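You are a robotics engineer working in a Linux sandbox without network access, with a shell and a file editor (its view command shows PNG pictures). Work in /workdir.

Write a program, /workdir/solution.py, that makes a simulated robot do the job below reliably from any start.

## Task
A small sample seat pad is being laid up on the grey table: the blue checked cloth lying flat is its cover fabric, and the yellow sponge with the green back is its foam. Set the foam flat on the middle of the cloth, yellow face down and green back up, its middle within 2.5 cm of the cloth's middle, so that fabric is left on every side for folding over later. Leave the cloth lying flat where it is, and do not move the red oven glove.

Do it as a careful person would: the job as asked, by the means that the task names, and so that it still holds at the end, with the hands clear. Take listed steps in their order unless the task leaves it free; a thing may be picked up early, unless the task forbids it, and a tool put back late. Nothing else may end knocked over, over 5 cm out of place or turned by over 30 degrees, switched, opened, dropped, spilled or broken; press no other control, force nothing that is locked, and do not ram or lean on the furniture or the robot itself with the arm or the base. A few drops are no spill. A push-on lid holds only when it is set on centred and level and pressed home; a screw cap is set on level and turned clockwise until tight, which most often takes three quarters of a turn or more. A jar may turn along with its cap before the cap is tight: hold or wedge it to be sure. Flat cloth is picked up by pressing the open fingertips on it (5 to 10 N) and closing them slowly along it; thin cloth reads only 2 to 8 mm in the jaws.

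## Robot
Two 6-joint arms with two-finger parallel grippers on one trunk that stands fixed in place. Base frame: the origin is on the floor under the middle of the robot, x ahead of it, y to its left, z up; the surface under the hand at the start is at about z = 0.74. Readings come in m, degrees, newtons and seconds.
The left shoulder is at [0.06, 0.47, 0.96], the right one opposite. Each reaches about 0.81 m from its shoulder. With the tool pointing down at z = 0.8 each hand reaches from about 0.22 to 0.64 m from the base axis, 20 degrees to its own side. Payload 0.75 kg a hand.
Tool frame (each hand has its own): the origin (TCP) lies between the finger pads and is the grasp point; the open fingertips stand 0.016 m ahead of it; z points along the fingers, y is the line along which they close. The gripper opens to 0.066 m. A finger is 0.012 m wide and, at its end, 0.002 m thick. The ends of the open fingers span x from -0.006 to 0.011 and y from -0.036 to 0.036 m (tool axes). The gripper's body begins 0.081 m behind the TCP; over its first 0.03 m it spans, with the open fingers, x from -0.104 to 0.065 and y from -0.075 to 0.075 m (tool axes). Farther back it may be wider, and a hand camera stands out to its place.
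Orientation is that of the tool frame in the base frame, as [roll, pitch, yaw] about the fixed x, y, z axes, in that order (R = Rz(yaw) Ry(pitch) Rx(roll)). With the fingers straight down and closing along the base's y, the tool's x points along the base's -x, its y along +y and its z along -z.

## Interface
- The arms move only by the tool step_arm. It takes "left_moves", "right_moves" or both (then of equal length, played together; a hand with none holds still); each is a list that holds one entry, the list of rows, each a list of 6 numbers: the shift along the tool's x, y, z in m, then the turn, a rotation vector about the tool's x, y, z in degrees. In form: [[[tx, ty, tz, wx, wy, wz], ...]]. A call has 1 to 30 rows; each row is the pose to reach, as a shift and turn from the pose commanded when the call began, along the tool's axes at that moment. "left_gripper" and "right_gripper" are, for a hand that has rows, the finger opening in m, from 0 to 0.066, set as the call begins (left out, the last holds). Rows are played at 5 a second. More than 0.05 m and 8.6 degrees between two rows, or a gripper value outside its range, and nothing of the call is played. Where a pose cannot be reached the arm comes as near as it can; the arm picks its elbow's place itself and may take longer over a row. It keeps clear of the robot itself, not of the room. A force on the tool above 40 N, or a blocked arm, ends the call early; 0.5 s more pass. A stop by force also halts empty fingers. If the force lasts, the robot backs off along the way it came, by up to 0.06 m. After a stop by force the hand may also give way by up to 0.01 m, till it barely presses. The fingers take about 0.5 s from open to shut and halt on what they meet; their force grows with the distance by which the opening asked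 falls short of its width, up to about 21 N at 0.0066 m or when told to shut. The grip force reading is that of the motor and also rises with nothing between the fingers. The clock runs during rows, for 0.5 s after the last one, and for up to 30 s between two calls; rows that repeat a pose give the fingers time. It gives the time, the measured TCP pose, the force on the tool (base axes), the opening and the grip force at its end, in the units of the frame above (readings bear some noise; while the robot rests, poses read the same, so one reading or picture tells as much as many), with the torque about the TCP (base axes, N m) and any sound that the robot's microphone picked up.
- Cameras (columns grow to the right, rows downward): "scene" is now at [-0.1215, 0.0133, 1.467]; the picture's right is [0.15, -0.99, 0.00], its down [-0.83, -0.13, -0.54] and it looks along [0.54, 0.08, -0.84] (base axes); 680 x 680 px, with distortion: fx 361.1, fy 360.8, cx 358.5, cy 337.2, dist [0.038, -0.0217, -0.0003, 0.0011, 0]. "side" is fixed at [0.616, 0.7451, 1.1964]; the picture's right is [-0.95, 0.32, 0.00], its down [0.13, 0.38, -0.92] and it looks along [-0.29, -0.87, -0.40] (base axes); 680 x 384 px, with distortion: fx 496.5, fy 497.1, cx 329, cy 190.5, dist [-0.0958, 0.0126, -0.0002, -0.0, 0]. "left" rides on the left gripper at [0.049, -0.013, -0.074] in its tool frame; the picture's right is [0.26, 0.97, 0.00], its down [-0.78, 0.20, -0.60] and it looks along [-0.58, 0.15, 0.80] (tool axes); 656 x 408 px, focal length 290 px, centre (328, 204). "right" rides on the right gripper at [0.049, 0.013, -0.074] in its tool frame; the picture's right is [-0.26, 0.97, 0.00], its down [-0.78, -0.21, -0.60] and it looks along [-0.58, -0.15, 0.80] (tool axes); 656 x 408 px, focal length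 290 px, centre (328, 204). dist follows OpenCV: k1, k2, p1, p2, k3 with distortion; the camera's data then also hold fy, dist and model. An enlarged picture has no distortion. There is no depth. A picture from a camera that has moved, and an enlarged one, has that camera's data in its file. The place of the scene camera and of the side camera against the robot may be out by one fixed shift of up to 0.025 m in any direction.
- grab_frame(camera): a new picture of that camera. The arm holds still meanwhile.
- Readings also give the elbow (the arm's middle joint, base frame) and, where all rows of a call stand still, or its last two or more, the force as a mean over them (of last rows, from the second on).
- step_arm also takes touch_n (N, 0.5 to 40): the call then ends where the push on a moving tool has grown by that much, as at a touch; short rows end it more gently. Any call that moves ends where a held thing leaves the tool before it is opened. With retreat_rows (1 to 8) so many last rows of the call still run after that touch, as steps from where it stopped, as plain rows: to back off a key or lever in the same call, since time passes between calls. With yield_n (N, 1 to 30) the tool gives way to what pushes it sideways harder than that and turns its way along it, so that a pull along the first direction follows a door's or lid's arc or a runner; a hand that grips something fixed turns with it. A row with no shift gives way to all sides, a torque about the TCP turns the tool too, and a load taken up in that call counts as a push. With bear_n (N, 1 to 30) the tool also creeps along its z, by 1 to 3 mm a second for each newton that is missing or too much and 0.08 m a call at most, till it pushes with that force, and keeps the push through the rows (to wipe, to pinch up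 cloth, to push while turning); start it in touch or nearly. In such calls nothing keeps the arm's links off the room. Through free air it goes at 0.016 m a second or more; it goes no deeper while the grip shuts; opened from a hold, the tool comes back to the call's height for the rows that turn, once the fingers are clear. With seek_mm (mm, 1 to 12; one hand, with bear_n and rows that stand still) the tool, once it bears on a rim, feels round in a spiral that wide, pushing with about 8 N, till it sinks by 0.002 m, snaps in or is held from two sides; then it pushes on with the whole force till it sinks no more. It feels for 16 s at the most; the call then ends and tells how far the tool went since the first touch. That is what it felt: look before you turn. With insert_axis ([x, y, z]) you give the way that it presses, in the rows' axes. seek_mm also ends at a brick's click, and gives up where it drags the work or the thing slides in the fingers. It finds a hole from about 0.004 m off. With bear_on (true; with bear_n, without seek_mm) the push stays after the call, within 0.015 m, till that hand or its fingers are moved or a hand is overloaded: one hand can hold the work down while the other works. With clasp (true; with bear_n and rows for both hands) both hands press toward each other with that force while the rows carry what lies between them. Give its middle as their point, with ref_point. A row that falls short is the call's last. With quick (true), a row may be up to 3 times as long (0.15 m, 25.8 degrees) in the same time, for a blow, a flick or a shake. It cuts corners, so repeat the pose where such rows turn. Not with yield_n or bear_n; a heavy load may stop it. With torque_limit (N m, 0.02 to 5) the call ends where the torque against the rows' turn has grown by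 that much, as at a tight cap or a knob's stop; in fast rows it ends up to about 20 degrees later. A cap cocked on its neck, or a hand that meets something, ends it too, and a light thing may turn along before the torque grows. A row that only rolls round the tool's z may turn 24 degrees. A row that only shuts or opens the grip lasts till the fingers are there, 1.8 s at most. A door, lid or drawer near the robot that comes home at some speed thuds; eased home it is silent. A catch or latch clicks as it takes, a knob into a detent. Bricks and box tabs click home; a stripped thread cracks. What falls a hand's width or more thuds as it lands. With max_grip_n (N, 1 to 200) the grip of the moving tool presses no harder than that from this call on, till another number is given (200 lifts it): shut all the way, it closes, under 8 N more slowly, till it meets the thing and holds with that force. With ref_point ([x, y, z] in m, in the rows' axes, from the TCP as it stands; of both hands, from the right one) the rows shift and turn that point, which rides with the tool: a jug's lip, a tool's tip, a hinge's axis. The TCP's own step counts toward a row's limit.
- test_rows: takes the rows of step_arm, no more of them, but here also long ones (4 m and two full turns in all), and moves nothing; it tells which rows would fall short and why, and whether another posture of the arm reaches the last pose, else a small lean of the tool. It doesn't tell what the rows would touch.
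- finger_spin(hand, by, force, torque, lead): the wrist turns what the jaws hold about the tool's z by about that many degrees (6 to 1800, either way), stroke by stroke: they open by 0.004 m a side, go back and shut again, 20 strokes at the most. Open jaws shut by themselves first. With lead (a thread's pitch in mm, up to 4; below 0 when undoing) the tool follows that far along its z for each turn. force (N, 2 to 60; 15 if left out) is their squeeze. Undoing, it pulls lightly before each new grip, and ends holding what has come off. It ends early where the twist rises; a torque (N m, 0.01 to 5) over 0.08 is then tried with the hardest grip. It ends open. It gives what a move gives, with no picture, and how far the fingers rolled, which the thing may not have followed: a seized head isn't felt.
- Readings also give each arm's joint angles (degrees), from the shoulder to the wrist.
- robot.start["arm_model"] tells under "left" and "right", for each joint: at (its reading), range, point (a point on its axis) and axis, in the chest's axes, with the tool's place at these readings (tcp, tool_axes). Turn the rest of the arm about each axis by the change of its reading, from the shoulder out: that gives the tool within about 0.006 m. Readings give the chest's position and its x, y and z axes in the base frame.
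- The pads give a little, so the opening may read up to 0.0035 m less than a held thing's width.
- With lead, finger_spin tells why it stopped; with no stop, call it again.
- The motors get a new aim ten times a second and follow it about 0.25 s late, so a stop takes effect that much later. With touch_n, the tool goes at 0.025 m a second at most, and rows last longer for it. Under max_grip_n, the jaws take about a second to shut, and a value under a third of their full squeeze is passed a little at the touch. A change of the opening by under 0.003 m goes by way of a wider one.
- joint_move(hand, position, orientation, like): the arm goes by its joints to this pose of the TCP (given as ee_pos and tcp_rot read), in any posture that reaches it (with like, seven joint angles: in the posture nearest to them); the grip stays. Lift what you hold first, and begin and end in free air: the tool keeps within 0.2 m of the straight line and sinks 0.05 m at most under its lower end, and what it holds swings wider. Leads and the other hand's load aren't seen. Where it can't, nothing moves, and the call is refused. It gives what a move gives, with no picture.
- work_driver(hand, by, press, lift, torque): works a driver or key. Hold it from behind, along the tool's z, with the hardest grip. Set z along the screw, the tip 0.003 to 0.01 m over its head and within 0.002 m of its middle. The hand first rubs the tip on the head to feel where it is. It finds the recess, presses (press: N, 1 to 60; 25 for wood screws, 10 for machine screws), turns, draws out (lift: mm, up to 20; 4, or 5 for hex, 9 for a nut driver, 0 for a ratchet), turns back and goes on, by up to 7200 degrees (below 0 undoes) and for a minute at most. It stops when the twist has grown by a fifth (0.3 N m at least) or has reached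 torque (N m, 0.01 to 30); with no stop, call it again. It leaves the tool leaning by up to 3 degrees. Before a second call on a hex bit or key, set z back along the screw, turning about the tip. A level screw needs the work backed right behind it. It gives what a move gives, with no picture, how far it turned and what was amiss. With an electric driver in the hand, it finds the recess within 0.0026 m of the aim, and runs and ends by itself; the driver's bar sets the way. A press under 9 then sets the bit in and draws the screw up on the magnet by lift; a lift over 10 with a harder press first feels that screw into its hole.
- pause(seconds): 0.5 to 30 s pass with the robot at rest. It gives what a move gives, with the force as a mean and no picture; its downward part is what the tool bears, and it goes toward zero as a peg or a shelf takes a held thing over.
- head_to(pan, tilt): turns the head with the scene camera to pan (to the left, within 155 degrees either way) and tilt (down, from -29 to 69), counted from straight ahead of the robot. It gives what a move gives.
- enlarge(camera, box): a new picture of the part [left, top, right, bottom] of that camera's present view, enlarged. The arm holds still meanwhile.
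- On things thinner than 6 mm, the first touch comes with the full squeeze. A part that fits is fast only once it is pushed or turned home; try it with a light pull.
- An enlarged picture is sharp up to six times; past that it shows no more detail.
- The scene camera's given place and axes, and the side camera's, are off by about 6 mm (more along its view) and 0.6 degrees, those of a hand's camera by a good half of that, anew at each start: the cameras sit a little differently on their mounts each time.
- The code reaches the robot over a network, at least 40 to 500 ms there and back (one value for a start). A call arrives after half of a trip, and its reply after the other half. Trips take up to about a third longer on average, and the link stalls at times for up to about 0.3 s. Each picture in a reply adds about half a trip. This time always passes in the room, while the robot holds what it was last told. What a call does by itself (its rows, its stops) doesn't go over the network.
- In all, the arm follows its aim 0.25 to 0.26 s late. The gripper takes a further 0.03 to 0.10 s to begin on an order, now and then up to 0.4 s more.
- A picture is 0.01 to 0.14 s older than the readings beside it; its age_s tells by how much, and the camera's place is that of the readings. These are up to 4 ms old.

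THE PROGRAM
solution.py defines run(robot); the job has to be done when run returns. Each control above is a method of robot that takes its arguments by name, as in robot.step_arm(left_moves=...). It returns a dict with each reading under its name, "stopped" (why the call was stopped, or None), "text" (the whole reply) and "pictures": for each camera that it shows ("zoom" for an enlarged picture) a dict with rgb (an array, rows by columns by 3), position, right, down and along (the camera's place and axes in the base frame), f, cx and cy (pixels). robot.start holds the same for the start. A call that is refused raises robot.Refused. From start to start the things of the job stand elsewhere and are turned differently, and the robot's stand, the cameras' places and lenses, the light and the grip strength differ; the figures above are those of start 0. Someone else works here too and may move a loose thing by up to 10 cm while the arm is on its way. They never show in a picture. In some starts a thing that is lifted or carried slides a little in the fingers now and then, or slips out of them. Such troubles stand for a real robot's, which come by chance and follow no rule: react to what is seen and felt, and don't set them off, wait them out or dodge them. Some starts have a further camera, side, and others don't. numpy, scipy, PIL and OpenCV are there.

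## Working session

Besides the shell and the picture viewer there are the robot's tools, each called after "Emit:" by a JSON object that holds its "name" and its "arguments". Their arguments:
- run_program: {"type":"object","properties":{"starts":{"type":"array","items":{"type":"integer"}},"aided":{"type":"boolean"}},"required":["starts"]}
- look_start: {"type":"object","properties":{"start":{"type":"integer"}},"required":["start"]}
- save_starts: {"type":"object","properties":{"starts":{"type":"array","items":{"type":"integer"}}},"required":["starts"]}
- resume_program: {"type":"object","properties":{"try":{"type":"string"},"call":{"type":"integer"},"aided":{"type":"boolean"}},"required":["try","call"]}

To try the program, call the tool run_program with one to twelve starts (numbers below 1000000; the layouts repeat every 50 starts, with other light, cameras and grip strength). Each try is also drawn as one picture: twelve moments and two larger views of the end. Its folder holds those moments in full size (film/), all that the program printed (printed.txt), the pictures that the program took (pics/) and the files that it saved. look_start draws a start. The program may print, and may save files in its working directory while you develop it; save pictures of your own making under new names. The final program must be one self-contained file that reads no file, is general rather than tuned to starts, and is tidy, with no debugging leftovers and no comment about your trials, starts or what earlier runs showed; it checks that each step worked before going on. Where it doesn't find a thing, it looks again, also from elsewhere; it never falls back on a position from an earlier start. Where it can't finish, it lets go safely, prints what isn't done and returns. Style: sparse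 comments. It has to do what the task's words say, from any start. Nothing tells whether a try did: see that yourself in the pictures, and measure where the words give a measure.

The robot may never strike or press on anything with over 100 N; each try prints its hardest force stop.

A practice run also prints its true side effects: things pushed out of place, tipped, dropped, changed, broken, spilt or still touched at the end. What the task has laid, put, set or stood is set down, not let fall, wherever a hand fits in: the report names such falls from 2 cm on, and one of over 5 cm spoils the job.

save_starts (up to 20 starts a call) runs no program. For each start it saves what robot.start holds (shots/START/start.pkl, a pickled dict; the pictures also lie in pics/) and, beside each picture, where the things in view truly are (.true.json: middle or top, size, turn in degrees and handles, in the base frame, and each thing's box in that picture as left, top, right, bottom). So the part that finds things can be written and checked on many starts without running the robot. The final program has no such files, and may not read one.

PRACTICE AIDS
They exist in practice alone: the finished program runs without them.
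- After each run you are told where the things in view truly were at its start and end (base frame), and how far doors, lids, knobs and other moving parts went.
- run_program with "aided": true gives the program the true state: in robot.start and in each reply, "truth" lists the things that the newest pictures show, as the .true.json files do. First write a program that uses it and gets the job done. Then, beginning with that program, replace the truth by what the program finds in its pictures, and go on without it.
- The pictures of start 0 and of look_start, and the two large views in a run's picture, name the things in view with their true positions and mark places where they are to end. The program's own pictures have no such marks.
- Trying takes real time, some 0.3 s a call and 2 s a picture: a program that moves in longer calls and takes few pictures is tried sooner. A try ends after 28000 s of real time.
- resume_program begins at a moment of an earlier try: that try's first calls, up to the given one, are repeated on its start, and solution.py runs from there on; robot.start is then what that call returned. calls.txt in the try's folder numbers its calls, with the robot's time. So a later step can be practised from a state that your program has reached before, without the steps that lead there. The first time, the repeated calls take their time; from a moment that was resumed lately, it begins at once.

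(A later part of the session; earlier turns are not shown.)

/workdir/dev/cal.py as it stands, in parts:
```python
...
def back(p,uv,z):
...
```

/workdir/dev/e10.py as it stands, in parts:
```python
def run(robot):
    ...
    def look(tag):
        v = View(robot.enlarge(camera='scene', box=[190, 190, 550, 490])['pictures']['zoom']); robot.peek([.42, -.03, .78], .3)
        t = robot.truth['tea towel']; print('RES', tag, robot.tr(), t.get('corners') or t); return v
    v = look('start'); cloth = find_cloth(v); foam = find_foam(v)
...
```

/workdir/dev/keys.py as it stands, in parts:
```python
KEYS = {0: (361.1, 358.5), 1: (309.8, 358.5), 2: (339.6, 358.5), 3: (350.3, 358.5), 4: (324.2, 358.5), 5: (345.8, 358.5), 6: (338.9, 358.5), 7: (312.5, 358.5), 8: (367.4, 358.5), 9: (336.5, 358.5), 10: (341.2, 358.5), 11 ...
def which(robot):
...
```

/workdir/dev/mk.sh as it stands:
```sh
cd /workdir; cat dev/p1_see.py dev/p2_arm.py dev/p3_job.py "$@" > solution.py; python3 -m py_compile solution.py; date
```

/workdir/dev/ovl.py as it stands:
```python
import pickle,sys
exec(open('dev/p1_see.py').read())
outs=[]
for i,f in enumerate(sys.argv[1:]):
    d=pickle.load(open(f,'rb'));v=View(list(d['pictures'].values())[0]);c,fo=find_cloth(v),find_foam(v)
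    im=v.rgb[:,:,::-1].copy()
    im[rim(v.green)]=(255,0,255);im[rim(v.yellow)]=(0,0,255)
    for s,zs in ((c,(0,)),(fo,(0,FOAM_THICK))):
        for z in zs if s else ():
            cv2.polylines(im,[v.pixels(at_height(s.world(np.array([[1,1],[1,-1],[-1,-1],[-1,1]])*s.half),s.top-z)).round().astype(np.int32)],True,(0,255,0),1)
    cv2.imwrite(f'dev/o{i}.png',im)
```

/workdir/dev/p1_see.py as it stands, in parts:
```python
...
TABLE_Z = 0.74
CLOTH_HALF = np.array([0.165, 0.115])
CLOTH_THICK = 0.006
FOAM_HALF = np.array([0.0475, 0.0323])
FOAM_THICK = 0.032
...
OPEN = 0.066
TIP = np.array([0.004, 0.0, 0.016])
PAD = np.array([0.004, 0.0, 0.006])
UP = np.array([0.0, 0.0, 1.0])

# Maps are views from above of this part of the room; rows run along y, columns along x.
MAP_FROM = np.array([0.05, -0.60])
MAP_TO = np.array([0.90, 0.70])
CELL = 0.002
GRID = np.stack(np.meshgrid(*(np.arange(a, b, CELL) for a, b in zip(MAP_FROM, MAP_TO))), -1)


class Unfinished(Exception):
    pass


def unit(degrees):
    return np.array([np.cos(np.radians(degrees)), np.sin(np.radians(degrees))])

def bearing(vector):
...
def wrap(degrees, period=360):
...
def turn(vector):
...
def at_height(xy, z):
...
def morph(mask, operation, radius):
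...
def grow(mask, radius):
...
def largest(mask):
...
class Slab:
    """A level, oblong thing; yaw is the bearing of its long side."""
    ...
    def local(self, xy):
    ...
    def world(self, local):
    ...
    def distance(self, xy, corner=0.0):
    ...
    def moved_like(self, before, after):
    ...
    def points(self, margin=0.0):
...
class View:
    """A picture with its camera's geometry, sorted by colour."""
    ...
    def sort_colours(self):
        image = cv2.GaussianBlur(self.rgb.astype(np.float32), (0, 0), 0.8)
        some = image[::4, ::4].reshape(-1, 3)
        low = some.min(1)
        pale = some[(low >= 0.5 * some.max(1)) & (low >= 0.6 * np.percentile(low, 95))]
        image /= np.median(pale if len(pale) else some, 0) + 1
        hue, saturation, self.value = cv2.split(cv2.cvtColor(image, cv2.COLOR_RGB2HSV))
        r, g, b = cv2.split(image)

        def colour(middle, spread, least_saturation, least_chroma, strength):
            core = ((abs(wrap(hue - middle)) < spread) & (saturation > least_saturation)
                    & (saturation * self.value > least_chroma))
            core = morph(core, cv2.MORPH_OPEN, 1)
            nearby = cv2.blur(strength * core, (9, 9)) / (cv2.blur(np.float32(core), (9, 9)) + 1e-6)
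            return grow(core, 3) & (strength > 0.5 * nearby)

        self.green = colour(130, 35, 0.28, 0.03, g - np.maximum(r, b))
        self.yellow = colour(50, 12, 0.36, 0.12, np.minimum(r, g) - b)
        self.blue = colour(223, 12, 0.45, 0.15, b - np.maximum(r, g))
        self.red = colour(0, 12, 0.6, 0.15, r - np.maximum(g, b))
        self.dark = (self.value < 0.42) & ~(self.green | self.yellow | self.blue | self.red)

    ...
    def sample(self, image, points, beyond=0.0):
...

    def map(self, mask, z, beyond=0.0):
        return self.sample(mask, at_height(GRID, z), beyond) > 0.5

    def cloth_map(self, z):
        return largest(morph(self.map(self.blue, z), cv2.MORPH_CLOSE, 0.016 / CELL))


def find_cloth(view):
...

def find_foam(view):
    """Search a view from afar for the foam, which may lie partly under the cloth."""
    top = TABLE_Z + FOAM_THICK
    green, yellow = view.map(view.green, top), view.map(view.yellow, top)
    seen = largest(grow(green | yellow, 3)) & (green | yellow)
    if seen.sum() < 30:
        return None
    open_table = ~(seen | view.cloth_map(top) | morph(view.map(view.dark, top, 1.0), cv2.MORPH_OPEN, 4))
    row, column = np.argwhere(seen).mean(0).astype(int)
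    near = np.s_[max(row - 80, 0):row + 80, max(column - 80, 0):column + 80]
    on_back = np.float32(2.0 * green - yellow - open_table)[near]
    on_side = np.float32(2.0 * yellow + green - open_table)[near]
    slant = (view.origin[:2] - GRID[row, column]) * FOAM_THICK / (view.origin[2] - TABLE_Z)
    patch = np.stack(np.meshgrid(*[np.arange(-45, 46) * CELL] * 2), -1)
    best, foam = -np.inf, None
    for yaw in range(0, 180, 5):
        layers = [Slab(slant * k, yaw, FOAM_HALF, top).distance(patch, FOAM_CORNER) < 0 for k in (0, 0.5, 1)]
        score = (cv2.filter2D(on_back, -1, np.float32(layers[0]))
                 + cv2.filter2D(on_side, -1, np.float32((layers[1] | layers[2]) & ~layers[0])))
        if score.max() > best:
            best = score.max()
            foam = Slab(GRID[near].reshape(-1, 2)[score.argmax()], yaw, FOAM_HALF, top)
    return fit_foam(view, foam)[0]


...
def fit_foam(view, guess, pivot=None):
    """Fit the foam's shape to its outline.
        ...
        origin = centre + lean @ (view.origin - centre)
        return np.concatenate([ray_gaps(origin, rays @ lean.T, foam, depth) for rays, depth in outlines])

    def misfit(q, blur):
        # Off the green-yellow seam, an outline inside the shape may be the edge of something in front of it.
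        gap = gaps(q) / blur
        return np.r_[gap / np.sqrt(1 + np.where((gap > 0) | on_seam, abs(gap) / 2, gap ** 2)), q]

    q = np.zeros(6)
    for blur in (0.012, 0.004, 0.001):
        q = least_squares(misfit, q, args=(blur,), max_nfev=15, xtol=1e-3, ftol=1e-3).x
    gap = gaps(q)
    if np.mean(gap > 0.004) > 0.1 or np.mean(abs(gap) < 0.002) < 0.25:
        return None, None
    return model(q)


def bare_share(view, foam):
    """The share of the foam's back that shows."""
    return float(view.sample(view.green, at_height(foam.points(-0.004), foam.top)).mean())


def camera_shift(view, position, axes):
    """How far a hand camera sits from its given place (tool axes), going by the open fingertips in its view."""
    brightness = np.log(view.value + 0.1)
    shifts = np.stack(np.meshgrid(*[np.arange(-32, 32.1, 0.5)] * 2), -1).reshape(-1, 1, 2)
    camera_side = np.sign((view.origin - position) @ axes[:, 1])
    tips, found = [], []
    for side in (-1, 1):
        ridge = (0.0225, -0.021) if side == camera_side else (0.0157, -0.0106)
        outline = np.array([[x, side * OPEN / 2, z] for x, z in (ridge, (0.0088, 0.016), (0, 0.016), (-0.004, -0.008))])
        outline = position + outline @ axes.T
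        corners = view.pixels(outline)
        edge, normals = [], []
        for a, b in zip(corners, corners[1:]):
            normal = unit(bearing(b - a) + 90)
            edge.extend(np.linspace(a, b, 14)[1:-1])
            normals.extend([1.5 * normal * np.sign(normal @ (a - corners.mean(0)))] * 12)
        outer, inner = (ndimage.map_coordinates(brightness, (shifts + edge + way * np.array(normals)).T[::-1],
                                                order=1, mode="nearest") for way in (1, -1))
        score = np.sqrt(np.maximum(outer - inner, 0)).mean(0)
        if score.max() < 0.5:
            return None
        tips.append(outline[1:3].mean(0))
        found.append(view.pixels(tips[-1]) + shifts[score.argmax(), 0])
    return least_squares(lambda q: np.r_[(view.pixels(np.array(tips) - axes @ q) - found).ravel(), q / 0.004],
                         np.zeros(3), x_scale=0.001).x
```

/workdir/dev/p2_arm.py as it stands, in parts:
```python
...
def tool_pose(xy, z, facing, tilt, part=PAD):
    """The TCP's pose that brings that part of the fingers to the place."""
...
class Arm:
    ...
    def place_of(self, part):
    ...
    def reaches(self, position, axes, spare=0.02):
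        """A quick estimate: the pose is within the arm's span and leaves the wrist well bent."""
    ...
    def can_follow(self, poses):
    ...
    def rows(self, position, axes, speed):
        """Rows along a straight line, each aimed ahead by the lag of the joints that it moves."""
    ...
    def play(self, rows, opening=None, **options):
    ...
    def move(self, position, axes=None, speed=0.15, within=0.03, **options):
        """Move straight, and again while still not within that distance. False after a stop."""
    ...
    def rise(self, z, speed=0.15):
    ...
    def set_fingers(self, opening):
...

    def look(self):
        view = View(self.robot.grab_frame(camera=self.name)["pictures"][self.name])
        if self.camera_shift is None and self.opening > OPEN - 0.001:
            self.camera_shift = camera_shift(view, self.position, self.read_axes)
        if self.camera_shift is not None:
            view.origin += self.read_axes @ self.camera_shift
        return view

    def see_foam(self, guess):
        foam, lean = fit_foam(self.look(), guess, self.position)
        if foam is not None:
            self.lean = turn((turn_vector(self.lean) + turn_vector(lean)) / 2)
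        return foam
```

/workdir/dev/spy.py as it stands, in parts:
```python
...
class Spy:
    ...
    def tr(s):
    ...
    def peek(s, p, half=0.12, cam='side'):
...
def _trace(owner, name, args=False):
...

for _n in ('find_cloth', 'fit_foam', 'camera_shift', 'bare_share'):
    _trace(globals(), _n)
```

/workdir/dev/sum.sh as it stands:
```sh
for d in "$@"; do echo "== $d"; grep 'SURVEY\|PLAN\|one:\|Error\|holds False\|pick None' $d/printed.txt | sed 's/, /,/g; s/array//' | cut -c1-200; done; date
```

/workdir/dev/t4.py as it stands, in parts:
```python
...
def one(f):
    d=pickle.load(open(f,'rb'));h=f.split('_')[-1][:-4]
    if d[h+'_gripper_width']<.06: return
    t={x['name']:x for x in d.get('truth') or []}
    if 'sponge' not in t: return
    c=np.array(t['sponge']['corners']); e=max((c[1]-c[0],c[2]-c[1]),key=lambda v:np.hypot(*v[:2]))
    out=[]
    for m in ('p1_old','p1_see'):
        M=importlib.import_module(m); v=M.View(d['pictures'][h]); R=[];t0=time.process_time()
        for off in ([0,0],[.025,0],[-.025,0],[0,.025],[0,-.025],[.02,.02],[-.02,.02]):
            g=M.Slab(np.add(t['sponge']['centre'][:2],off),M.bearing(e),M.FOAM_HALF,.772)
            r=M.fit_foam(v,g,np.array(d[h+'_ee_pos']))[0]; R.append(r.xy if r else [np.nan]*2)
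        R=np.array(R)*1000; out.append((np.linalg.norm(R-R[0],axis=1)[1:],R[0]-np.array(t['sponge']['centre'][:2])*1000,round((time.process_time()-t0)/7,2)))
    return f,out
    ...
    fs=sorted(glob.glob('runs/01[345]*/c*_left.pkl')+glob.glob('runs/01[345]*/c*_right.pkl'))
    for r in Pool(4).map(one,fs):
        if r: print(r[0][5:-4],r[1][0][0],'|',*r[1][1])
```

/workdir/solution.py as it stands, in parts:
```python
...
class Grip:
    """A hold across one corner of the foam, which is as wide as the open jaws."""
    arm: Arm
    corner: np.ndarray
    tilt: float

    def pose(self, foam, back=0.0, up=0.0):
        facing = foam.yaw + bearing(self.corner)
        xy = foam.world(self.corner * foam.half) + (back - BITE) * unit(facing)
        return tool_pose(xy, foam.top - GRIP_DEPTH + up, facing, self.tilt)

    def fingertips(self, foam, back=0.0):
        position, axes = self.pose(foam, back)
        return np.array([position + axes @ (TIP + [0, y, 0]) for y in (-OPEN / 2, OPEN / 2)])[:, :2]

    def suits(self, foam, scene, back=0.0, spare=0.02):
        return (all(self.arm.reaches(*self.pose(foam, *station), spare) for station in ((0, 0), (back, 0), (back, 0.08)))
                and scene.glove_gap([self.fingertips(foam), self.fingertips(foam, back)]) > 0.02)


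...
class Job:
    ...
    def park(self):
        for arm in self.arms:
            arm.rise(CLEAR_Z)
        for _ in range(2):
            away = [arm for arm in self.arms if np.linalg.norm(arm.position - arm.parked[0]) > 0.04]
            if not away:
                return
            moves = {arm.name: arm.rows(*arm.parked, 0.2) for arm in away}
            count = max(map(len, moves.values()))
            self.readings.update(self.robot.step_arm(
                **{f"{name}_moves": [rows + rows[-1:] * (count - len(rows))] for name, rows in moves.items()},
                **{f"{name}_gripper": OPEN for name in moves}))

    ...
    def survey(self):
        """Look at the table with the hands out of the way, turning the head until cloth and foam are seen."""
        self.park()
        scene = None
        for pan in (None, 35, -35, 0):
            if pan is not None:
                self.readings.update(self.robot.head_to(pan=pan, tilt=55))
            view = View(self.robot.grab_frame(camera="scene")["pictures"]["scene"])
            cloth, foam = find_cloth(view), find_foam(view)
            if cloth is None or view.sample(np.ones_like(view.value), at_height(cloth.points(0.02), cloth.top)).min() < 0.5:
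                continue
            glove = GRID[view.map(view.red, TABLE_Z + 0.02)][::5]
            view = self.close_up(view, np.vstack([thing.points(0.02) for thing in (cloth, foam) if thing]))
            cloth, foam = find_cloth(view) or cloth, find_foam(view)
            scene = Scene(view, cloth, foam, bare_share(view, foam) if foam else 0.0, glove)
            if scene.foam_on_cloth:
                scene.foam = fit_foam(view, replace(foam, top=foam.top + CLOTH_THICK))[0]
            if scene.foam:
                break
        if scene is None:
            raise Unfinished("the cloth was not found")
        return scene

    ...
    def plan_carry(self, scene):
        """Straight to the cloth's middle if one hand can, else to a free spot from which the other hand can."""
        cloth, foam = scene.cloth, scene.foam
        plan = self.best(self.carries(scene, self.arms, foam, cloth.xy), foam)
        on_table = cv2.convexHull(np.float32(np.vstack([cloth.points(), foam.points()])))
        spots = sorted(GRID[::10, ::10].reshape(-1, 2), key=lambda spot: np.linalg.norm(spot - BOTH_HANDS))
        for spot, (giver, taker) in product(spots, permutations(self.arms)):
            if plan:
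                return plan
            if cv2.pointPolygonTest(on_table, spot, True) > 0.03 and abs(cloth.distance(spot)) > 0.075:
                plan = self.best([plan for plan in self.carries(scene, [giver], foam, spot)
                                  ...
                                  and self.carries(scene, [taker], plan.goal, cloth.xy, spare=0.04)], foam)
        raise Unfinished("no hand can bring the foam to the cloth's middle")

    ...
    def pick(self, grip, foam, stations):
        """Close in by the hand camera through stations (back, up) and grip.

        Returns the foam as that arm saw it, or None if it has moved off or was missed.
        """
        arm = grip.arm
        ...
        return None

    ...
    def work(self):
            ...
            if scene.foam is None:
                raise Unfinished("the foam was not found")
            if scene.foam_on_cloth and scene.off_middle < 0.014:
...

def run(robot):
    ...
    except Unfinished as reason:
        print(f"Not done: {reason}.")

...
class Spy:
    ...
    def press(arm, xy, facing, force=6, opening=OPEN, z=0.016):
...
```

```bash
cd /workdir; cp dev/p1_old.py dev/p1_see.py; cp dev/p3_job.py dev/p3_old.py; python3 - <<'E'
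s=open('dev/p1_see.py').read()
s=s.replace('''    q = np.zeros(6)
    for blur in (0.004, 0.001):
        q = least_squares(misfit, q, args=(blur,), max_nfev=15, xtol=1e-3, ftol=1e-3).x
''','''    def refine(q, blur):
        return least_squares(misfit, q, args=(blur,), max_nfev=15, xtol=1e-3, ftol=1e-3)

    rough = [refine(np.r_[step * unit(guess.yaw), np.zeros(4)], 0.004) for step in (-1, 0, 1)]
    q = refine(min(rough, key=lambda fit: fit.cost).x, 0.001).x
''')
s=s.replace('''def camera_shift(''','''def pattern_change(before, after, foam):
    """The share of the cloth's checks, away from the foam, that differs between two views."""
    z = TABLE_Z + CLOTH_THICK
    shown = before.cloth_map(z) & after.cloth_map(z) & (foam.distance(GRID) > 0.05)
    changed = before.map(before.blue, z) != after.map(after.blue, z)
    return (changed & shown).sum() / max(shown.sum(), 1)


def camera_shift(''')
open('dev/p1_see.py','w').write(s)
E
sed -i "s/for m in ('p1_old','p1_see')/for m in ('p1_see',)/; s/r\[1\]\[0\]\[0\],'|',\*r\[1\]\[1\]/*r[1][0]/; s/if r: print/if r and not (r[1][0][0]<2).all(): print/; s/Pool(4)/Pool(2)/; s/    for r in Pool/    fs=[f for f in fs if not any(k in f for k in ('013_start14','013_start8','013_start46\/c1'))]\n    for r in Pool/" dev/t4.py;  OMP_NUM_THREADS=1 OPENBLAS_NUM_THREADS=1 python3 dev/t4.py
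cat > dev/t5.py <<'E'
import sys,pickle,glob
sys.path.insert(0,'dev')
from p1_see import *
np.set_printoptions(precision=1,suppress=True,linewidth=200)
for s in (6,10,16,49):
    fs=sorted(glob.glob(f'runs/015_start{s}/c*_scene.pkl'))
    V=[View(list(pickle.load(open(f,'rb'))['pictures'].values())[0]) for f in fs]
    foam=find_foam(V[2]); print(s,[round(float(pattern_change(V[2],v,foam)),2) for v in V])
for f in sorted(glob.glob('runs/013*/c*_scene.pkl')+glob.glob('runs/015*/c006_scene.pkl')):
    d=pickle.load(open(f,'rb'))
    if 'zoom' not in d['pictures'] or any(k in f for k in('013_start14','013_start8','013_start46')): continue
    t={x['name']:x for x in d['truth']}; v=View(d['pictures']['zoom']); c=find_cloth(v); fo=find_foam(v)
    if c.distance(fo.points()).max()<0: fo=fit_foam(v,replace(fo,top=fo.top+.006))[0]
    print(f[5:-10],c.half*1000,'cloth err',(c.xy-t['tea towel']['centre'][:2])*1000,'rel err',(fo.xy-c.xy-t['sponge']['centre'][:2]+t['tea towel']['centre'][:2])*1000,round(bare_share(v,fo),2),(fo.xy-c.xy)*1000)
E
python3 dev/t5.py; sh dev/sum.sh runs/013_start7 | cut -c1-120
```

```text
013_start46/c026_left [ 0.1  0.1 73.1  0.1  0.2  0.1] [ 4.2 -0.2] 0.22
013_start46/c065_left [2.1 1.4 0.1 1.6 2.1 0.5] [2.  9.2] 0.25
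014_start8/c012_left [16.4 16.6  1.4 16.4  1.   0.3] [-6.7  4.2] 0.24
6 [0.25, 0.34, 0.0, 0.25, 0.25, 0.25, 0.25, 0.25]
10 [0.27, 0.36, 0.0, 0.37, 0.41, 0.4, 0.41]
16 [0.18, 0.27, 0.0, 0.19, 0.4, 0.41, 0.41]
49 [0.18, 0.28, 0.0, 0.2, 0.41, 0.4, 0.4]
013_start15/c003 [165. 114.] cloth err [ 4.1 -6. ] rel err [ 3.4 -6.6] 1.0 [-61.6 323.4]
013_start15/c028 [165. 114.] cloth err [ 4.1 -6. ] rel err [-1.7 -2.2] 1.0 [-6.7  5.8]
013_start17/c003 [162.9 115. ] cloth err [-16.7   1.5] rel err [-1.3 -6.7] 1.0 [-91.3 373.3]
013_start17/c027 [161.7 114.7] cloth err [-16.3   1.7] rel err [-4.2 -2.2] 0.99 [10.8  1.8]
013_start22/c003 [161.  114.3] cloth err [-18.3  14.5] rel err [-0.5 -7.2] 1.0 [-162.5  320.8]
013_start22/c027 [160.2 113.9] cloth err [-17.5  14.8] rel err [-6.1 -3.5] 0.99 [-1.1  7.5]
013_start29/c003 [165.  114.5] cloth err [ 1.6 -7.8] rel err [-1.  -8.2] 1.0 [ 24.  397.8]
013_start29/c028 [165.  114.4] cloth err [ 1.8 -7.8] rel err [ 0.2 -4.8] 1.0 [-15.8 198.2]
013_start29/c052 [165. 114.] cloth err [ 1.7 -8.2] rel err [-2.2 -3.7] 0.99 [3.8 4.3]
013_start42/c003 [165.  112.9] cloth err [-0.  14.1] rel err [-3.2 -4.7] 1.0 [ 54.8 189.3]
013_start42/c026 [165.  113.1] cloth err [-0.2 13.9] rel err [-4.1 -1.8] 0.99 [-1.1 -1.8]
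013_start7/c003 [154.8 109.9] cloth err [-4.5 -3.8] rel err [-6.5 -7.8] 0.39 [-111.5   95.2]
013_start7/c026 [157.5 111. ] cloth err [-8.3 -4.3] rel err [ -4.6 -10.4] 0.99 [-99.6 191.6]
013_start7/c048 [156.7 111. ] cloth err [-8.  -4.3] rel err [-9.5 -4.8] 0.93 [1.5 5.2]
013_start9/c003 [159.5 113. ] cloth err [-16.4  15. ] rel err [ 3.1 -7.1] 0.99 [-96.9 306.9]
013_start9/c025 [159.1 113. ] cloth err [-16.  15.] rel err [-4.2 -3.1] 0.94 [1.8 5.9]
015_start10/c006 [165. 111.] cloth err [-20.1 -11.6] rel err [ 0.9 -6. ] 0.26 [33.9 83. ]
== runs/013_start7
SURVEY cloth [ 0.423 -0.103] -1.0 rel [-121.    94.5] bare 0.39 true [-105.  103.    8.]  | S[0.313,0.003,0.756] yaw90 t
PLAN plan_draw ('left',135,15,([0.3039,0.0964]),0,12) cpu 0.1
SURVEY cloth [ 0.4177 -0.1023] -0.5 rel [-106.5  191.7] bare 0.99 true [-95. 202.  13.]  | S[0.324,0.104,0.756] yaw88 to
PLAN plan_carry ('right',-137,15,([ 0.4177,-0.1023]),1,67) cpu 0.0
SURVEY cloth [ 0.4186 -0.1023] -0.3 rel [-6.1  5.2] bare 0.97 true [11. 10. 17.]  | S[0.43,-0.088,0.76] yaw92 top0.776 C
Done: the foam lies on the middle of the cloth.
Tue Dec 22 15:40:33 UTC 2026Traceback (most recent call last):
  File "/workdir/dev/t5.py", line 14, in <module>
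    print(f[5:-10],c.half*1000,'cloth err',(c.xy-t['tea towel']['centre'][:2])*1000,'rel err',(fo.xy-c.xy-t['sponge']['centre'][:2]+t['tea towel']['centre'][:2])*1000,round(bare_share(v,fo),2),(fo.xy-c.xy)*1000)
                                                 ~^^^^^^^^^^^^^
KeyError: 'tea towel'
```

```bash
cd /workdir; cat > dev/t6.py <<'E'
import sys,pickle,glob
sys.path.insert(0,'dev')
from p1_see import *
fs=sorted(glob.glob('runs/015_start6/c*_scene.pkl'))[:5]
ims=[]
for f in fs:
    v=View(list(pickle.load(open(f,'rb'))['pictures'].values())[0]); print(v.rgb.shape,v.lens.ravel().round(1))
    P=at_height(GRID,.746); im=np.dstack([v.sample(v.rgb[...,k],P) for k in (2,1,0)]).astype('uint8'); m=np.dstack([v.map(v.blue,.746)*255]*3).astype('uint8')
    ims.append(np.vstack([im[180:350,50:270],m[180:350,50:270]]))
cv2.imwrite('dev/o2.png',cv2.resize(np.hstack(ims),None,fx=2,fy=2))
E
python3 dev/t6.py; python3 dev/ovl.py runs/013_start7/c048_scene.pkl runs/013_start9/c025_scene.pkl; python3 -c "
import cv2,numpy as np
a=[cv2.imread(f'dev/o{i}.png') for i in range(3)]
t=np.hstack([cv2.resize(x,(1100,1100)) for x in a[:2]]);cv2.imwrite('dev/m.jpg',np.vstack([t,a[2]]))"
```

```text
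(680, 680, 3) [646.    0.  318.6   0.  646.  334.    0.    0.    1. ]
(680, 680, 3) [338.9   0.  358.    0.  338.5 336.7   0.    0.    1. ]
(680, 680, 3) [1.4096e+03 0.0000e+00 2.2190e+02 0.0000e+00 1.4096e+03 2.5540e+02
 0.0000e+00 0.0000e+00 1.0000e+00]
(680, 680, 3) [646.    0.  318.6   0.  646.  334.    0.    0.    1. ]
(680, 680, 3) [646.    0.  318.6   0.  646.  334.    0.    0.    1. ]
```

View /workdir/dev/m.jpg

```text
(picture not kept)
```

```bash
cd /workdir; python3 - <<'E'
s=open('dev/p1_see.py').read()
s=s.replace(s[s.index("def pattern_change"):s.index("def camera_shift(")],'''def pattern_match(before, after, foam):
    """How well the cloth's checks, away from the foam, line up in two views: near 1 if it has not moved."""
    z = TABLE_Z + CLOTH_THICK
    shown = ~grow(~(before.cloth_map(z) & after.cloth_map(z)), 5) & (foam.distance(GRID) > 0.05)
    shades = [np.log(view.sample(view.value, at_height(GRID, z)) + 0.1) for view in (before, after)]
    first, second = ((shade - cv2.blur(shade, (9, 9)))[shown] for shade in shades)
    return first @ second / (np.linalg.norm(first) * np.linalg.norm(second) + 1e-9)


''')
s=s.replace('''        self.red = colour(''','''        self.bluish = colour(223, 20, 0.12, 0.1, b - np.maximum(r, g)) | self.blue
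        self.red = colour(''') if 0 else s
s=s.replace('''        self.dark = (''','''        self.bluish = b > 1.12 * np.maximum(r, g) + 0.02
        self.dark = (''')
s=s.replace('''        return largest(morph(self.map(self.blue, z), cv2.MORPH_CLOSE, 0.016 / CELL))''','''        checks = largest(morph(self.map(self.blue, z), cv2.MORPH_CLOSE, 0.016 / CELL))
        return checks | (grow(checks, 0.012 / CELL) & self.map(self.bluish & ~self.dark, z))''')
open('dev/p1_see.py','w').write(s)
E
sed -i 's/pattern_change/pattern_match/; s/    if c.distance/    if len(t)<4: continue\n    if c.distance/' dev/t5.py; python3 dev/t5.py
```

```text
6 [0.97, 0.88, 1.0, 0.95, 0.91, 0.88, 0.88, 0.88]
10 [0.97, 0.89, 1.0, 0.29, 0.15, 0.17, 0.17]
16 [0.96, 0.86, 1.0, 0.89, -0.1, -0.21, -0.32]
49 [0.96, 0.86, 1.0, 0.74, -0.09, -0.07, -0.09]
013_start17/c003 [165.3 116.2] cloth err [-18.3   1.3] rel err [ 0.3 -6.4] 1.0 [-89.7 373.6]
013_start17/c027 [165.1 115.4] cloth err [-18.4   1.8] rel err [-2.1 -2.3] 0.99 [12.9  1.7]
013_start22/c003 [163.6 115.4] cloth err [-19.8  15.1] rel err [ 1.1 -7.9] 1.0 [-160.9  320.1]
013_start22/c027 [163.3 114.6] cloth err [-20.2  14.4] rel err [-3.4 -3.1] 0.99 [1.6 7.9]
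015_start49/c006 [159.3 113.1] cloth err [-22.5  14. ] rel err [ 3.4 -7.6] 0.82 [-81.6 132.4]
015_start6/c006 [165.  112.7] cloth err [-23.3  19.3] rel err [ 1.  -7.6] 0.47 [-43.  103.4]
```

```bash
cd /workdir; cat > dev/p3_job.py <<'E'


@dataclass
class Scene:
    cloth: Slab
    foam: Slab
    bare: float
    glove: np.ndarray

    @property
    def foam_on_cloth(self):
        return self.bare > 0.8 and self.cloth.distance(self.foam.points()).max() < 0

    @property
    def foam_placed(self):
        return self.foam_on_cloth and np.linalg.norm(self.foam.xy - self.cloth.xy) < NEAR_ENOUGH

    @property
    def foam_free(self):
        """The cloth is neither over the foam nor against its side."""
        gap = self.cloth.distance(self.foam.points()).min()
        return gap > 0 or (self.bare > 0.9 and gap < -0.03) or self.foam_on_cloth

    def glove_gap(self, xy):
        return np.linalg.norm(self.glove[:, None] - np.reshape(xy, (-1, 2)), axis=-1).min(initial=1.0)

    def foam_at(self, xy, yaw):
        return Slab(xy, yaw, FOAM_HALF, TABLE_Z + FOAM_THICK + CLOTH_THICK * (self.cloth.distance(xy) < 0))


@dataclass
class Grip:
    """A hold across one corner of the foam, which is as wide as the open jaws."""
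    arm: Arm
    corner: np.ndarray
    tilt: float

    def pose(self, foam, back=0.0, up=0.0):
        facing = foam.yaw + bearing(self.corner)
        xy = foam.world(self.corner * foam.half) + (back - BITE) * unit(facing)
        return tool_pose(xy, foam.top - GRIP_DEPTH + up, facing, self.tilt)

    def fingertips(self, foam, back=0.0):
        position, axes = self.pose(foam, back)
        return np.array([position + axes @ (TIP + [0, y, 0]) for y in (-OPEN / 2, OPEN / 2)])[:, :2]

    def suits(self, foam, scene, back=0.0, spare=0.02):
        stations = ((0, 0), (back, 0), (back, 0.08))
        return (all(self.arm.reaches(*self.pose(foam, *station), spare) for station in stations)
                and scene.glove_gap([self.fingertips(foam), self.fingertips(foam, back)]) > 0.02)


@dataclass
class Plan:
    cost: float
    grip: Grip
    goal: Slab


def grips(arms):
    return [Grip(*choice) for choice in product(arms, CORNERS, (0, 15, 30))]


def cheapest(plans, foam):
    """The cheapest plan that the robot says it can follow."""
    for plan in sorted(plans, key=lambda plan: plan.cost)[:16]:
        stations = ((foam, 0.1), (foam, 0), (foam, LIFT), (plan.goal, LIFT), (plan.goal, 0))
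        if plan.grip.arm.can_follow([plan.grip.pose(place, up=up) for place, up in stations]):
            return plan
    return None


def carries(scene, arms, foam, xy, spare=0.02):
    plans = []
    for grip, quarter in product(grips(arms), range(0, 360, 90)):
        goal = scene.foam_at(xy, scene.cloth.yaw + quarter)
        twist = abs(wrap(goal.yaw - foam.yaw))
        if twist < 100 and grip.suits(foam, scene, spare=spare) and grip.suits(goal, scene):
            stretch = np.linalg.norm(grip.pose(goal)[0] - grip.arm.shoulder)
            plans.append(Plan(grip.tilt + 0.4 * twist + 100 * stretch, grip, goal))
    return plans


def plan_carry(scene, arms):
    """Straight to the cloth's middle if one hand can, else to a free spot from which the other hand can."""
    cloth, foam = scene.cloth, scene.foam
    plan = cheapest(carries(scene, arms, foam, cloth.xy), foam)
    on_table = cv2.convexHull(np.float32(np.vstack([cloth.points(), foam.points()])))
    spots = sorted(GRID[::10, ::10].reshape(-1, 2), key=lambda spot: np.linalg.norm(spot - BOTH_HANDS))
    for spot, (giver, taker) in product(spots, permutations(arms)):
        if plan:
            return plan
        if cv2.pointPolygonTest(on_table, spot, True) > 0.03 and abs(cloth.distance(spot)) > 0.075:
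            plan = cheapest([first for first in carries(scene, [giver], foam, spot)
                             if scene.glove_gap(first.goal.points()) > 0.03
                             and carries(scene, [taker], first.goal, cloth.xy, spare=0.04)], foam)
    raise Unfinished("no hand can bring the foam to the cloth's middle")


def plan_draw(scene, arms):
    """The shortest way to slide the foam clear of the cloth, by a corner that the cloth leaves free."""
    cloth, foam = scene.cloth, scene.foam
    plans = []
    for way in cloth.yaw + np.arange(-90, 91, 45):
        pull = next(d for d in np.arange(0.03, 1, 0.005) if cloth.distance(foam.points() + d * unit(way)).min() > 0.03)
        goal = replace(foam, xy=foam.xy + pull * unit(way))
        if scene.glove_gap(np.linspace(foam.xy, goal.xy, 10)[3:]) < 0.05:
            continue
        for grip in grips(arms):
            room = cloth.distance(grip.fingertips(foam)).min() + 0.0003 * grip.tilt
            if room > 0 and grip.suits(foam, scene, back=0.04) and grip.suits(goal, scene):
                plans.append(Plan(100 * pull + 0.1 * grip.tilt - 1000 * min(room, 0.01), grip, goal))
    return cheapest(plans, foam)


class Job:
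    def __init__(self, robot):
        self.robot = robot
        self.readings = dict(robot.start)
        self.arms = [Arm(robot, self.readings, name) for name in ("left", "right")]
        self.cloth_home = None

    def park(self):
        for arm in self.arms:
            arm.rise(CLEAR_Z)
        for _ in range(2):
            away = [arm for arm in self.arms if np.linalg.norm(arm.position - arm.parked[0]) > 0.04]
            if not away:
                return
            moves = {arm.name: arm.rows(*arm.parked, 0.2) for arm in away}
            count = max(map(len, moves.values()))
            self.readings.update(self.robot.step_arm(
                **{f"{name}_moves": [rows + rows[-1:] * (count - len(rows))] for name, rows in moves.items()},
                **{f"{name}_gripper": OPEN for name in moves}))

    def overview(self):
        return View(self.robot.grab_frame(camera="scene")["pictures"]["scene"])

    def close_up(self, overview, *things):
        points = np.vstack([thing.points(0.02) for thing in things if thing])
        pixels = overview.pixels(at_height(points, TABLE_Z + 0.01))
        box = np.clip([pixels.min(0) - 15, pixels.max(0) + 15], 0, overview.rgb.shape[1::-1])
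        return View(self.robot.enlarge(camera="scene", box=box.astype(int).ravel().tolist())["pictures"]["zoom"])

    def survey(self):
        """Look at the table with the hands out of the way, turning the head until cloth and foam are seen."""
        self.park()
        scene = None
        for pan in (None, 35, -35, 0):
            if pan is not None:
                self.readings.update(self.robot.head_to(pan=pan, tilt=55))
            view = self.overview()
            cloth = find_cloth(view)
            if cloth is None or not view.takes_in(at_height(cloth.points(0.02), cloth.top)):
                continue
            glove = GRID[view.map(view.red, TABLE_Z + 0.02)][::5]
            view = self.close_up(view, cloth, search_foam(view))
            scene = Scene(find_cloth(view) or cloth, *find_foam(view), glove)
            if scene.foam_on_cloth:
                scene.foam = fit_foam(view, scene.foam_at(scene.foam.xy, scene.foam.yaw))[0] or scene.foam
            if scene.foam:
                return scene
        if scene is None:
            raise Unfinished("the cloth was not found")
        for arm in self.arms:
            if scene.foam is None:
                scene.foam, scene.bare = find_foam(arm.look())
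        return scene

    def pick(self, grip, foam, stations):
        """Close in by the hand camera through stations (back, up) and grip.

        Returns the foam as that arm saw it, or None if it has moved off or was missed.
        """
        arm = grip.arm
        for index, station in enumerate(stations):
            if not arm.move(*grip.pose(foam, *station), speed=0.08 if index else 0.2):
                return None
            seen = arm.see_foam(foam)
            if seen is None or np.linalg.norm(seen.xy - foam.xy) > (0.015 if index else 0.055):
                return None
            foam = seen
        if arm.move(*grip.pose(foam), speed=0.05, within=0.005) and arm.sees_foam_in_jaws():
            arm.set_fingers(SQUEEZE)
            if arm.holds_foam():
                return foam
            arm.set_fingers(OPEN)
        arm.move(*grip.pose(foam, *stations[-1]), speed=0.08)
        return None

    def carry(self, scene):
        if scene.bare < 0.7:
            raise Unfinished("the foam does not lie with its green back up")
        plan = plan_carry(scene, self.arms)
        grip, arm = plan.grip, plan.grip.arm
        foam = self.pick(grip, scene.foam, [(0.0007 * grip.tilt, 0.1), (0.004, 0.04)])
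        if foam is None:
            return
        goal = plan.goal.moved_like(scene.foam, foam)
        over_glove = scene.glove_gap(np.linspace(scene.foam.xy, plan.goal.xy, 20)) < 0.06
        high = min(foam.top, goal.top) + LIFT + 0.01 * over_glove
        if (arm.bring(*grip.pose(foam, up=high - foam.top), 0.06)
                and arm.bring(*grip.pose(goal, up=high - goal.top), 0.1)):
            arm.bring(*grip.pose(goal), 0.04)
        arm.let_go(grip.pose(goal)[0][2])

    def draw_out(self, scene, plan):
        """Slide the foam from under the cloth, watching that the cloth stays behind."""
        grip, arm = plan.grip, plan.grip.arm
        foam = self.pick(grip, scene.foam, [(0.05, 0.09), (0.04, 0.03), (0.03, 0.002)])
        if foam is None:
            return
        pull = plan.goal.xy - scene.foam.xy
        overview, views = self.overview(), []
        for distance in (0.008, 0.022, np.linalg.norm(pull)):
            if len(views) == 2 and pattern_match(*views, scene.foam) < 0.4:
                arm.bring(*grip.pose(foam), 0.04)
                raise Unfinished("the foam is caught in the cloth")
            if not arm.bring(*grip.pose(replace(foam, xy=foam.xy + distance * unit(bearing(pull))), up=0.002), 0.04):
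                break
            views.append(self.close_up(overview, scene.cloth))
        arm.let_go(grip.pose(foam)[0][2])

    def slide_cloth(self, scene, shift):
        """Drag the cloth flat along the table, the open fingertips pressing just inside its leading edge."""
        cloth, way = scene.cloth, bearing(shift)
        line = cloth.xy + np.arange(0, 0.25, CELL)[:, None] * unit(way)
        spot = line[cloth.distance(line) < -HEM][-1]
        nearest = sorted(self.arms, key=lambda arm: np.linalg.norm(arm.shoulder[:2] - spot - shift / 2))
        for arm, tilt, facing in product(nearest, (0, 15, -15), (way, way + 180)):
            poses = [tool_pose(xy, TABLE_Z + up, facing, tilt, TIP)
                     for xy, up in ((spot, 0.09), (spot, 0), (spot + shift, 0), (spot + shift, 0.09))]
            if all(arm.reaches(*pose) for pose in poses) and arm.can_follow(poses):
                break
        else:
            raise Unfinished("the cloth's edge is out of reach")
        if scene.glove_gap(np.linspace(spot, spot + shift, 10)) < 0.05:
            raise Unfinished("the glove is in the cloth's way")
        if not arm.move(*poses[0], speed=0.2):
            return
        seen = GRID[arm.look().cloth_map(cloth.top)] - spot
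        ahead = seen[abs(seen @ unit(way + 90)) < OPEN / 2] @ unit(way)
        if not -0.03 < ahead.max(initial=-1) < 0.08:
            return
        spot = spot + (ahead.max() - HEM) * unit(way)
        if arm.move(*tool_pose(spot, TABLE_Z + 0.016, facing, tilt, TIP), speed=0.08) and arm.press(PRESS_N):
            arm.play(arm.rows(arm.position + at_height(shift, 0.0), arm.axes, 0.04), bear_n=PRESS_N)

    def free_foam(self, scene):
        """Draw the foam out if enough of it shows, else slide the cloth aside so that more does."""
        cloth, foam = scene.cloth, scene.foam
        if self.cloth_home is None:
            self.cloth_home = cloth.xy
        plan = foam and plan_draw(scene, self.arms)
        if plan:
            self.draw_out(scene, plan)
            return
        if foam:
            across = cloth.local(foam.points())[:, 1]
            distance = max(cloth.half[1] + 0.055 - abs(across).max(), 0.03)
        else:
            across, distance = cloth.local(scene.glove)[:, 1], 0.09
        shift = -np.copysign(distance, across.sum()) * unit(cloth.yaw + 90)
        if np.linalg.norm(cloth.xy + shift - self.cloth_home) > FARTHEST_SLIDE:
            raise Unfinished("the foam did not come out from under the cloth" if foam else "the foam was not found")
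        self.slide_cloth(scene, shift)

    def cloth_displaced(self, scene):
        return self.cloth_home is not None and np.linalg.norm(self.cloth_home - scene.cloth.xy) > NEAR_ENOUGH

    def work(self):
        for _ in range(12):
            scene = self.survey()
            if scene.foam is None or not scene.foam_free:
                self.free_foam(scene)
            elif not scene.foam_placed:
                self.carry(scene)
            elif self.cloth_displaced(scene):
                self.slide_cloth(scene, self.cloth_home - scene.cloth.xy)
            elif (scene.cloth.half < 0.9 * CLOTH_HALF).any():
                raise Unfinished("the foam is on the cloth, but the cloth does not lie flat")
            else:
                return
        raise Unfinished("the foam and the cloth did not come to lie in their places")

    def give_up(self):
        for arm in self.arms:
            if arm.opening < OPEN - 0.005:
                arm.let_go(TABLE_Z + FOAM_THICK - GRIP_DEPTH + PAD[2])
        self.park()
        if self.cloth_home is not None:
            scene = self.survey()
            if self.cloth_displaced(scene):
                self.slide_cloth(scene, self.cloth_home - scene.cloth.xy)
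                self.park()


def run(robot):
    job = Job(robot)
    try:
        job.work()
        print("Done: the foam lies on the middle of the cloth.")
    except (Unfinished, robot.Refused) as reason:
        print(f"Not done: {reason}.")
        try:
            job.give_up()
        except (Unfinished, robot.Refused) as trouble:
            print(f"Not tidied up: {trouble}.")
E
python3 - <<'E'
s=open('/workdir/dev/p1_see.py').read()
s=s.replace('''UP = np.array([0.0, 0.0, 1.0])
''','''UP = np.array([0.0, 0.0, 1.0])
CORNERS = np.array([[1, 1], [1, -1], [-1, -1], [-1, 1]])

BITE = 0.019
GRIP_DEPTH = 0.012
SQUEEZE = 0.018
HOLD_N = 1.2
LIFT = 0.038
CLEAR_Z = TABLE_Z + 0.12
BOTH_HANDS = np.array([0.36, 0.0])
HEM = 0.025
PRESS_N = 6
FARTHEST_SLIDE = 0.2
NEAR_ENOUGH = 0.013
''')
s=s.replace('''def find_foam(view):
    """Search a view from afar for the foam, which may lie partly under the cloth."""''','''def search_foam(view):
    """The rough place of the foam, which may lie partly under the cloth."""''')
s=s.replace("    return fit_foam(view, foam)[0]\n","    return foam\n")
s=s.replace(s[s.index("def bare_share"):s.index("def pattern_match")],'''def find_foam(view):
    """The foam, or None, and the share of its green back that shows."""
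    guess = search_foam(view)
    foam = guess and fit_foam(view, guess)[0]
    if foam is None:
        return None, 0.0
    return foam, float(view.sample(view.green, at_height(foam.points(-0.004), foam.top)).mean())


''')
s=s.replace('''    def map(self, mask''','''    def takes_in(self, points):
        return self.sample(np.ones_like(self.value), points).min() > 0.5

    def map(self, mask''')
open('/workdir/dev/p1_see.py','w').write(s)
s=open('/workdir/dev/p2_arm.py').read()
s=s.replace('''    def look(self):''','''    def press(self, force):
        return self.play([[0.0] * 6] * 12, bear_n=force) and self.place_of(TIP)[2] < TABLE_Z + 0.02

    def look(self):''')
s+='''
    def sees_foam_in_jaws(self):
        view = self.look()
        between = np.array([self.place_of(PAD + [0, y, 0]) for y in np.linspace(-0.005, 0.005, 5)])
        return view.sample(grow(view.green | view.yellow, 8), between).mean() > 0.5

    def holds_foam(self):
        return self.squeeze > HOLD_N and self.sees_foam_in_jaws()

    def bring(self, position, axes, speed):
        """Move with the foam in the fingers. Soft foam can set off a false stop, so look before giving up."""
        for _ in range(3):
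            arrived = self.move(position, axes, speed=speed, within=0.008)
            if not self.holds_foam():
                return False
            if arrived:
                return True
        return False

    def let_go(self, z):
        """Lower what is held until the TCP is at that height, open and draw back."""
        for _ in range(2):
            if self.position[2] > z + 0.004 and self.squeeze > HOLD_N:
                self.move(at_height(self.position[:2], z), speed=0.04)
        self.set_fingers(OPEN)
        self.move(self.position + 0.01 * self.axes[:, 0] + 0.05 * UP, speed=0.08)
'''
open('/workdir/dev/p2_arm.py','w').write(s)
s=open('/workdir/dev/spy.py').read()
s=s.replace("('find_cloth', 'fit_foam', 'camera_shift', 'bare_share')","('fit_foam', 'camera_shift', 'pattern_match')")
open('/workdir/dev/spy.py','w').write(s)
E
cat > dev/spy2.py <<'E'


for _n in ('carry', 'draw_out', 'pick', 'slide_cloth', 'give_up'):
    _trace(Job, _n, True)
for _n in ('sees_foam_in_jaws', 'holds_foam', 'press'):
    _trace(Arm, _n)
def _plan(name):
    f = globals()[name]
    def g(*a, **k):
        t = _time.process_time(); p = f(*a, **k)
        print('PLAN', name, p and (p.grip.arm.name, round(bearing(p.grip.pose(a[0].foam)[1][:, 0])), p.grip.tilt, p.goal.xy, round(wrap(p.goal.yaw - a[0].foam.yaw)), round(p.cost)), f'cpu {_time.process_time() - t:.1f}'); return p
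    globals()[name] = g
_plan('plan_carry'); _plan('plan_draw')
_sv = Job.survey
def _sv2(s, *a, **k):
    c = _sv(s, *a, **k); t = getattr(s.robot, 'truth', {})
    print('SURVEY', 'cloth', c.cloth.xy, round(c.cloth.yaw, 1), (c.cloth.half * 1000).round(), 'rel', c.foam and ((c.foam.xy - c.cloth.xy) * 1000).round(1), 'bare', round(c.bare, 2), 'true', 'sponge' in t and (np.subtract(t['sponge']['centre'], t['tea towel']['centre']) * 1000).round(), s.robot.tr()); return c
Job.survey = _sv2
_mv = Arm.move
def _mv2(s, p, *a, **k):
    r = _mv(s, p, *a, **k); print('     move err mm', ((s.position - p) * 1000).round(1)); return r
Arm.move = _mv2
_run = run
def run(robot):
    _run(Spy(robot))
E
python3 - <<'E'
import pickle,glob
K={}
for p in glob.glob('/workdir/shots/*/start.pkl'):
    d=pickle.load(open(p,'rb'))['pictures']['scene']; K[int(p.split('/')[3])]=(round(d['f'],1),round(float(d['along'][1]),3))
open('/workdir/dev/keys.py','w').write(f"\n\nKEYS = {dict(sorted(K.items()))}\ndef which(robot):\n    p = robot.start['pictures']['scene']\n    return next((n for n, k in KEYS.items() if abs(k[0] - p['f']) < .06 and abs(k[1] - p['along'][1]) < .004), None)\n")
E
cat > dev/e11.py <<'E'


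_job_run = run
def run(robot):
    n = which(robot)
    if n not in (16, 49):
        _job_run(robot); print(' ' * 2600 + '.'); return
    robot = Spy(robot)
    job = Job(robot); sc = job.survey(); cloth, foam = sc.cloth, sc.foam
    L, R = job.arms
    ov = job.overview()
    def look(tag):
        job.close_up(ov, cloth, foam); robot.peek(at_height(foam.xy, .78), .2); print('RES', tag, robot.tr())
    def tip(xy, z, facing): return tool_pose(xy, TABLE_Z + z, facing, 15, TIP)
    xy = foam.xy + [0.01, -0.145]
    R.move(*tip(xy, 0.1, -90), speed=0.2); R.move(*tip(xy, 0.016, -90), speed=0.08); R.press(25)
    g = [g for g in grips([L]) if g.tilt == 15 and abs(wrap(foam.yaw + bearing(g.corner) - 135)) < 20][0]
    globals()['SQUEEZE'] = 0.0; globals()['BITE'] = 0.028
    f = job.pick(g, foam, [(0.04, 0.09), (0.02, 0.04)])
    p0, a0 = g.pose(f); hinge = at_height(f.xy - [0, .048], TABLE_Z + .005)
    for dy, dz, roll in ((0, 0.03, 0), (-0.01, 0.06, 0), (0, 0.05, -25), (0.015, 0.05, -25), (0, 0.02, 25), (0.015, 0.03, 25), (0.03, 0.01, 0), (0.05, 0.01, 0)):
        Rm = turn([roll, 0, 0])
        L.bring(hinge + Rm @ (p0 - hinge) + [0, dy, dz], Rm @ a0, 0.04); look(f'pull{dy, dz, roll} {L.squeeze}')
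    L.set_fingers(OPEN)
    job.park(); look('end')
    print(' ' * 2600 + '.')
E
cat > dev/sum.sh <<'E'
for d in "$@"; do echo "== $d"; grep 'SURVEY\|PLAN\|one:\|Error\|_foam False\|jaws False\|pick None\|pattern\|>> slide\|press False\|tidied\|RES' $d/printed.txt | sed 's/, /,/g; s/array//; s/  */ /g' | cut -c1-220; done; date
E
sh dev/mk.sh dev/spy.py dev/spy2.py dev/keys.py dev/e11.py; python3 -m pyflakes solution.py 2>&1 | head
```

```text
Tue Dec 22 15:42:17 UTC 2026
python3.13: No module named pyflakes
```

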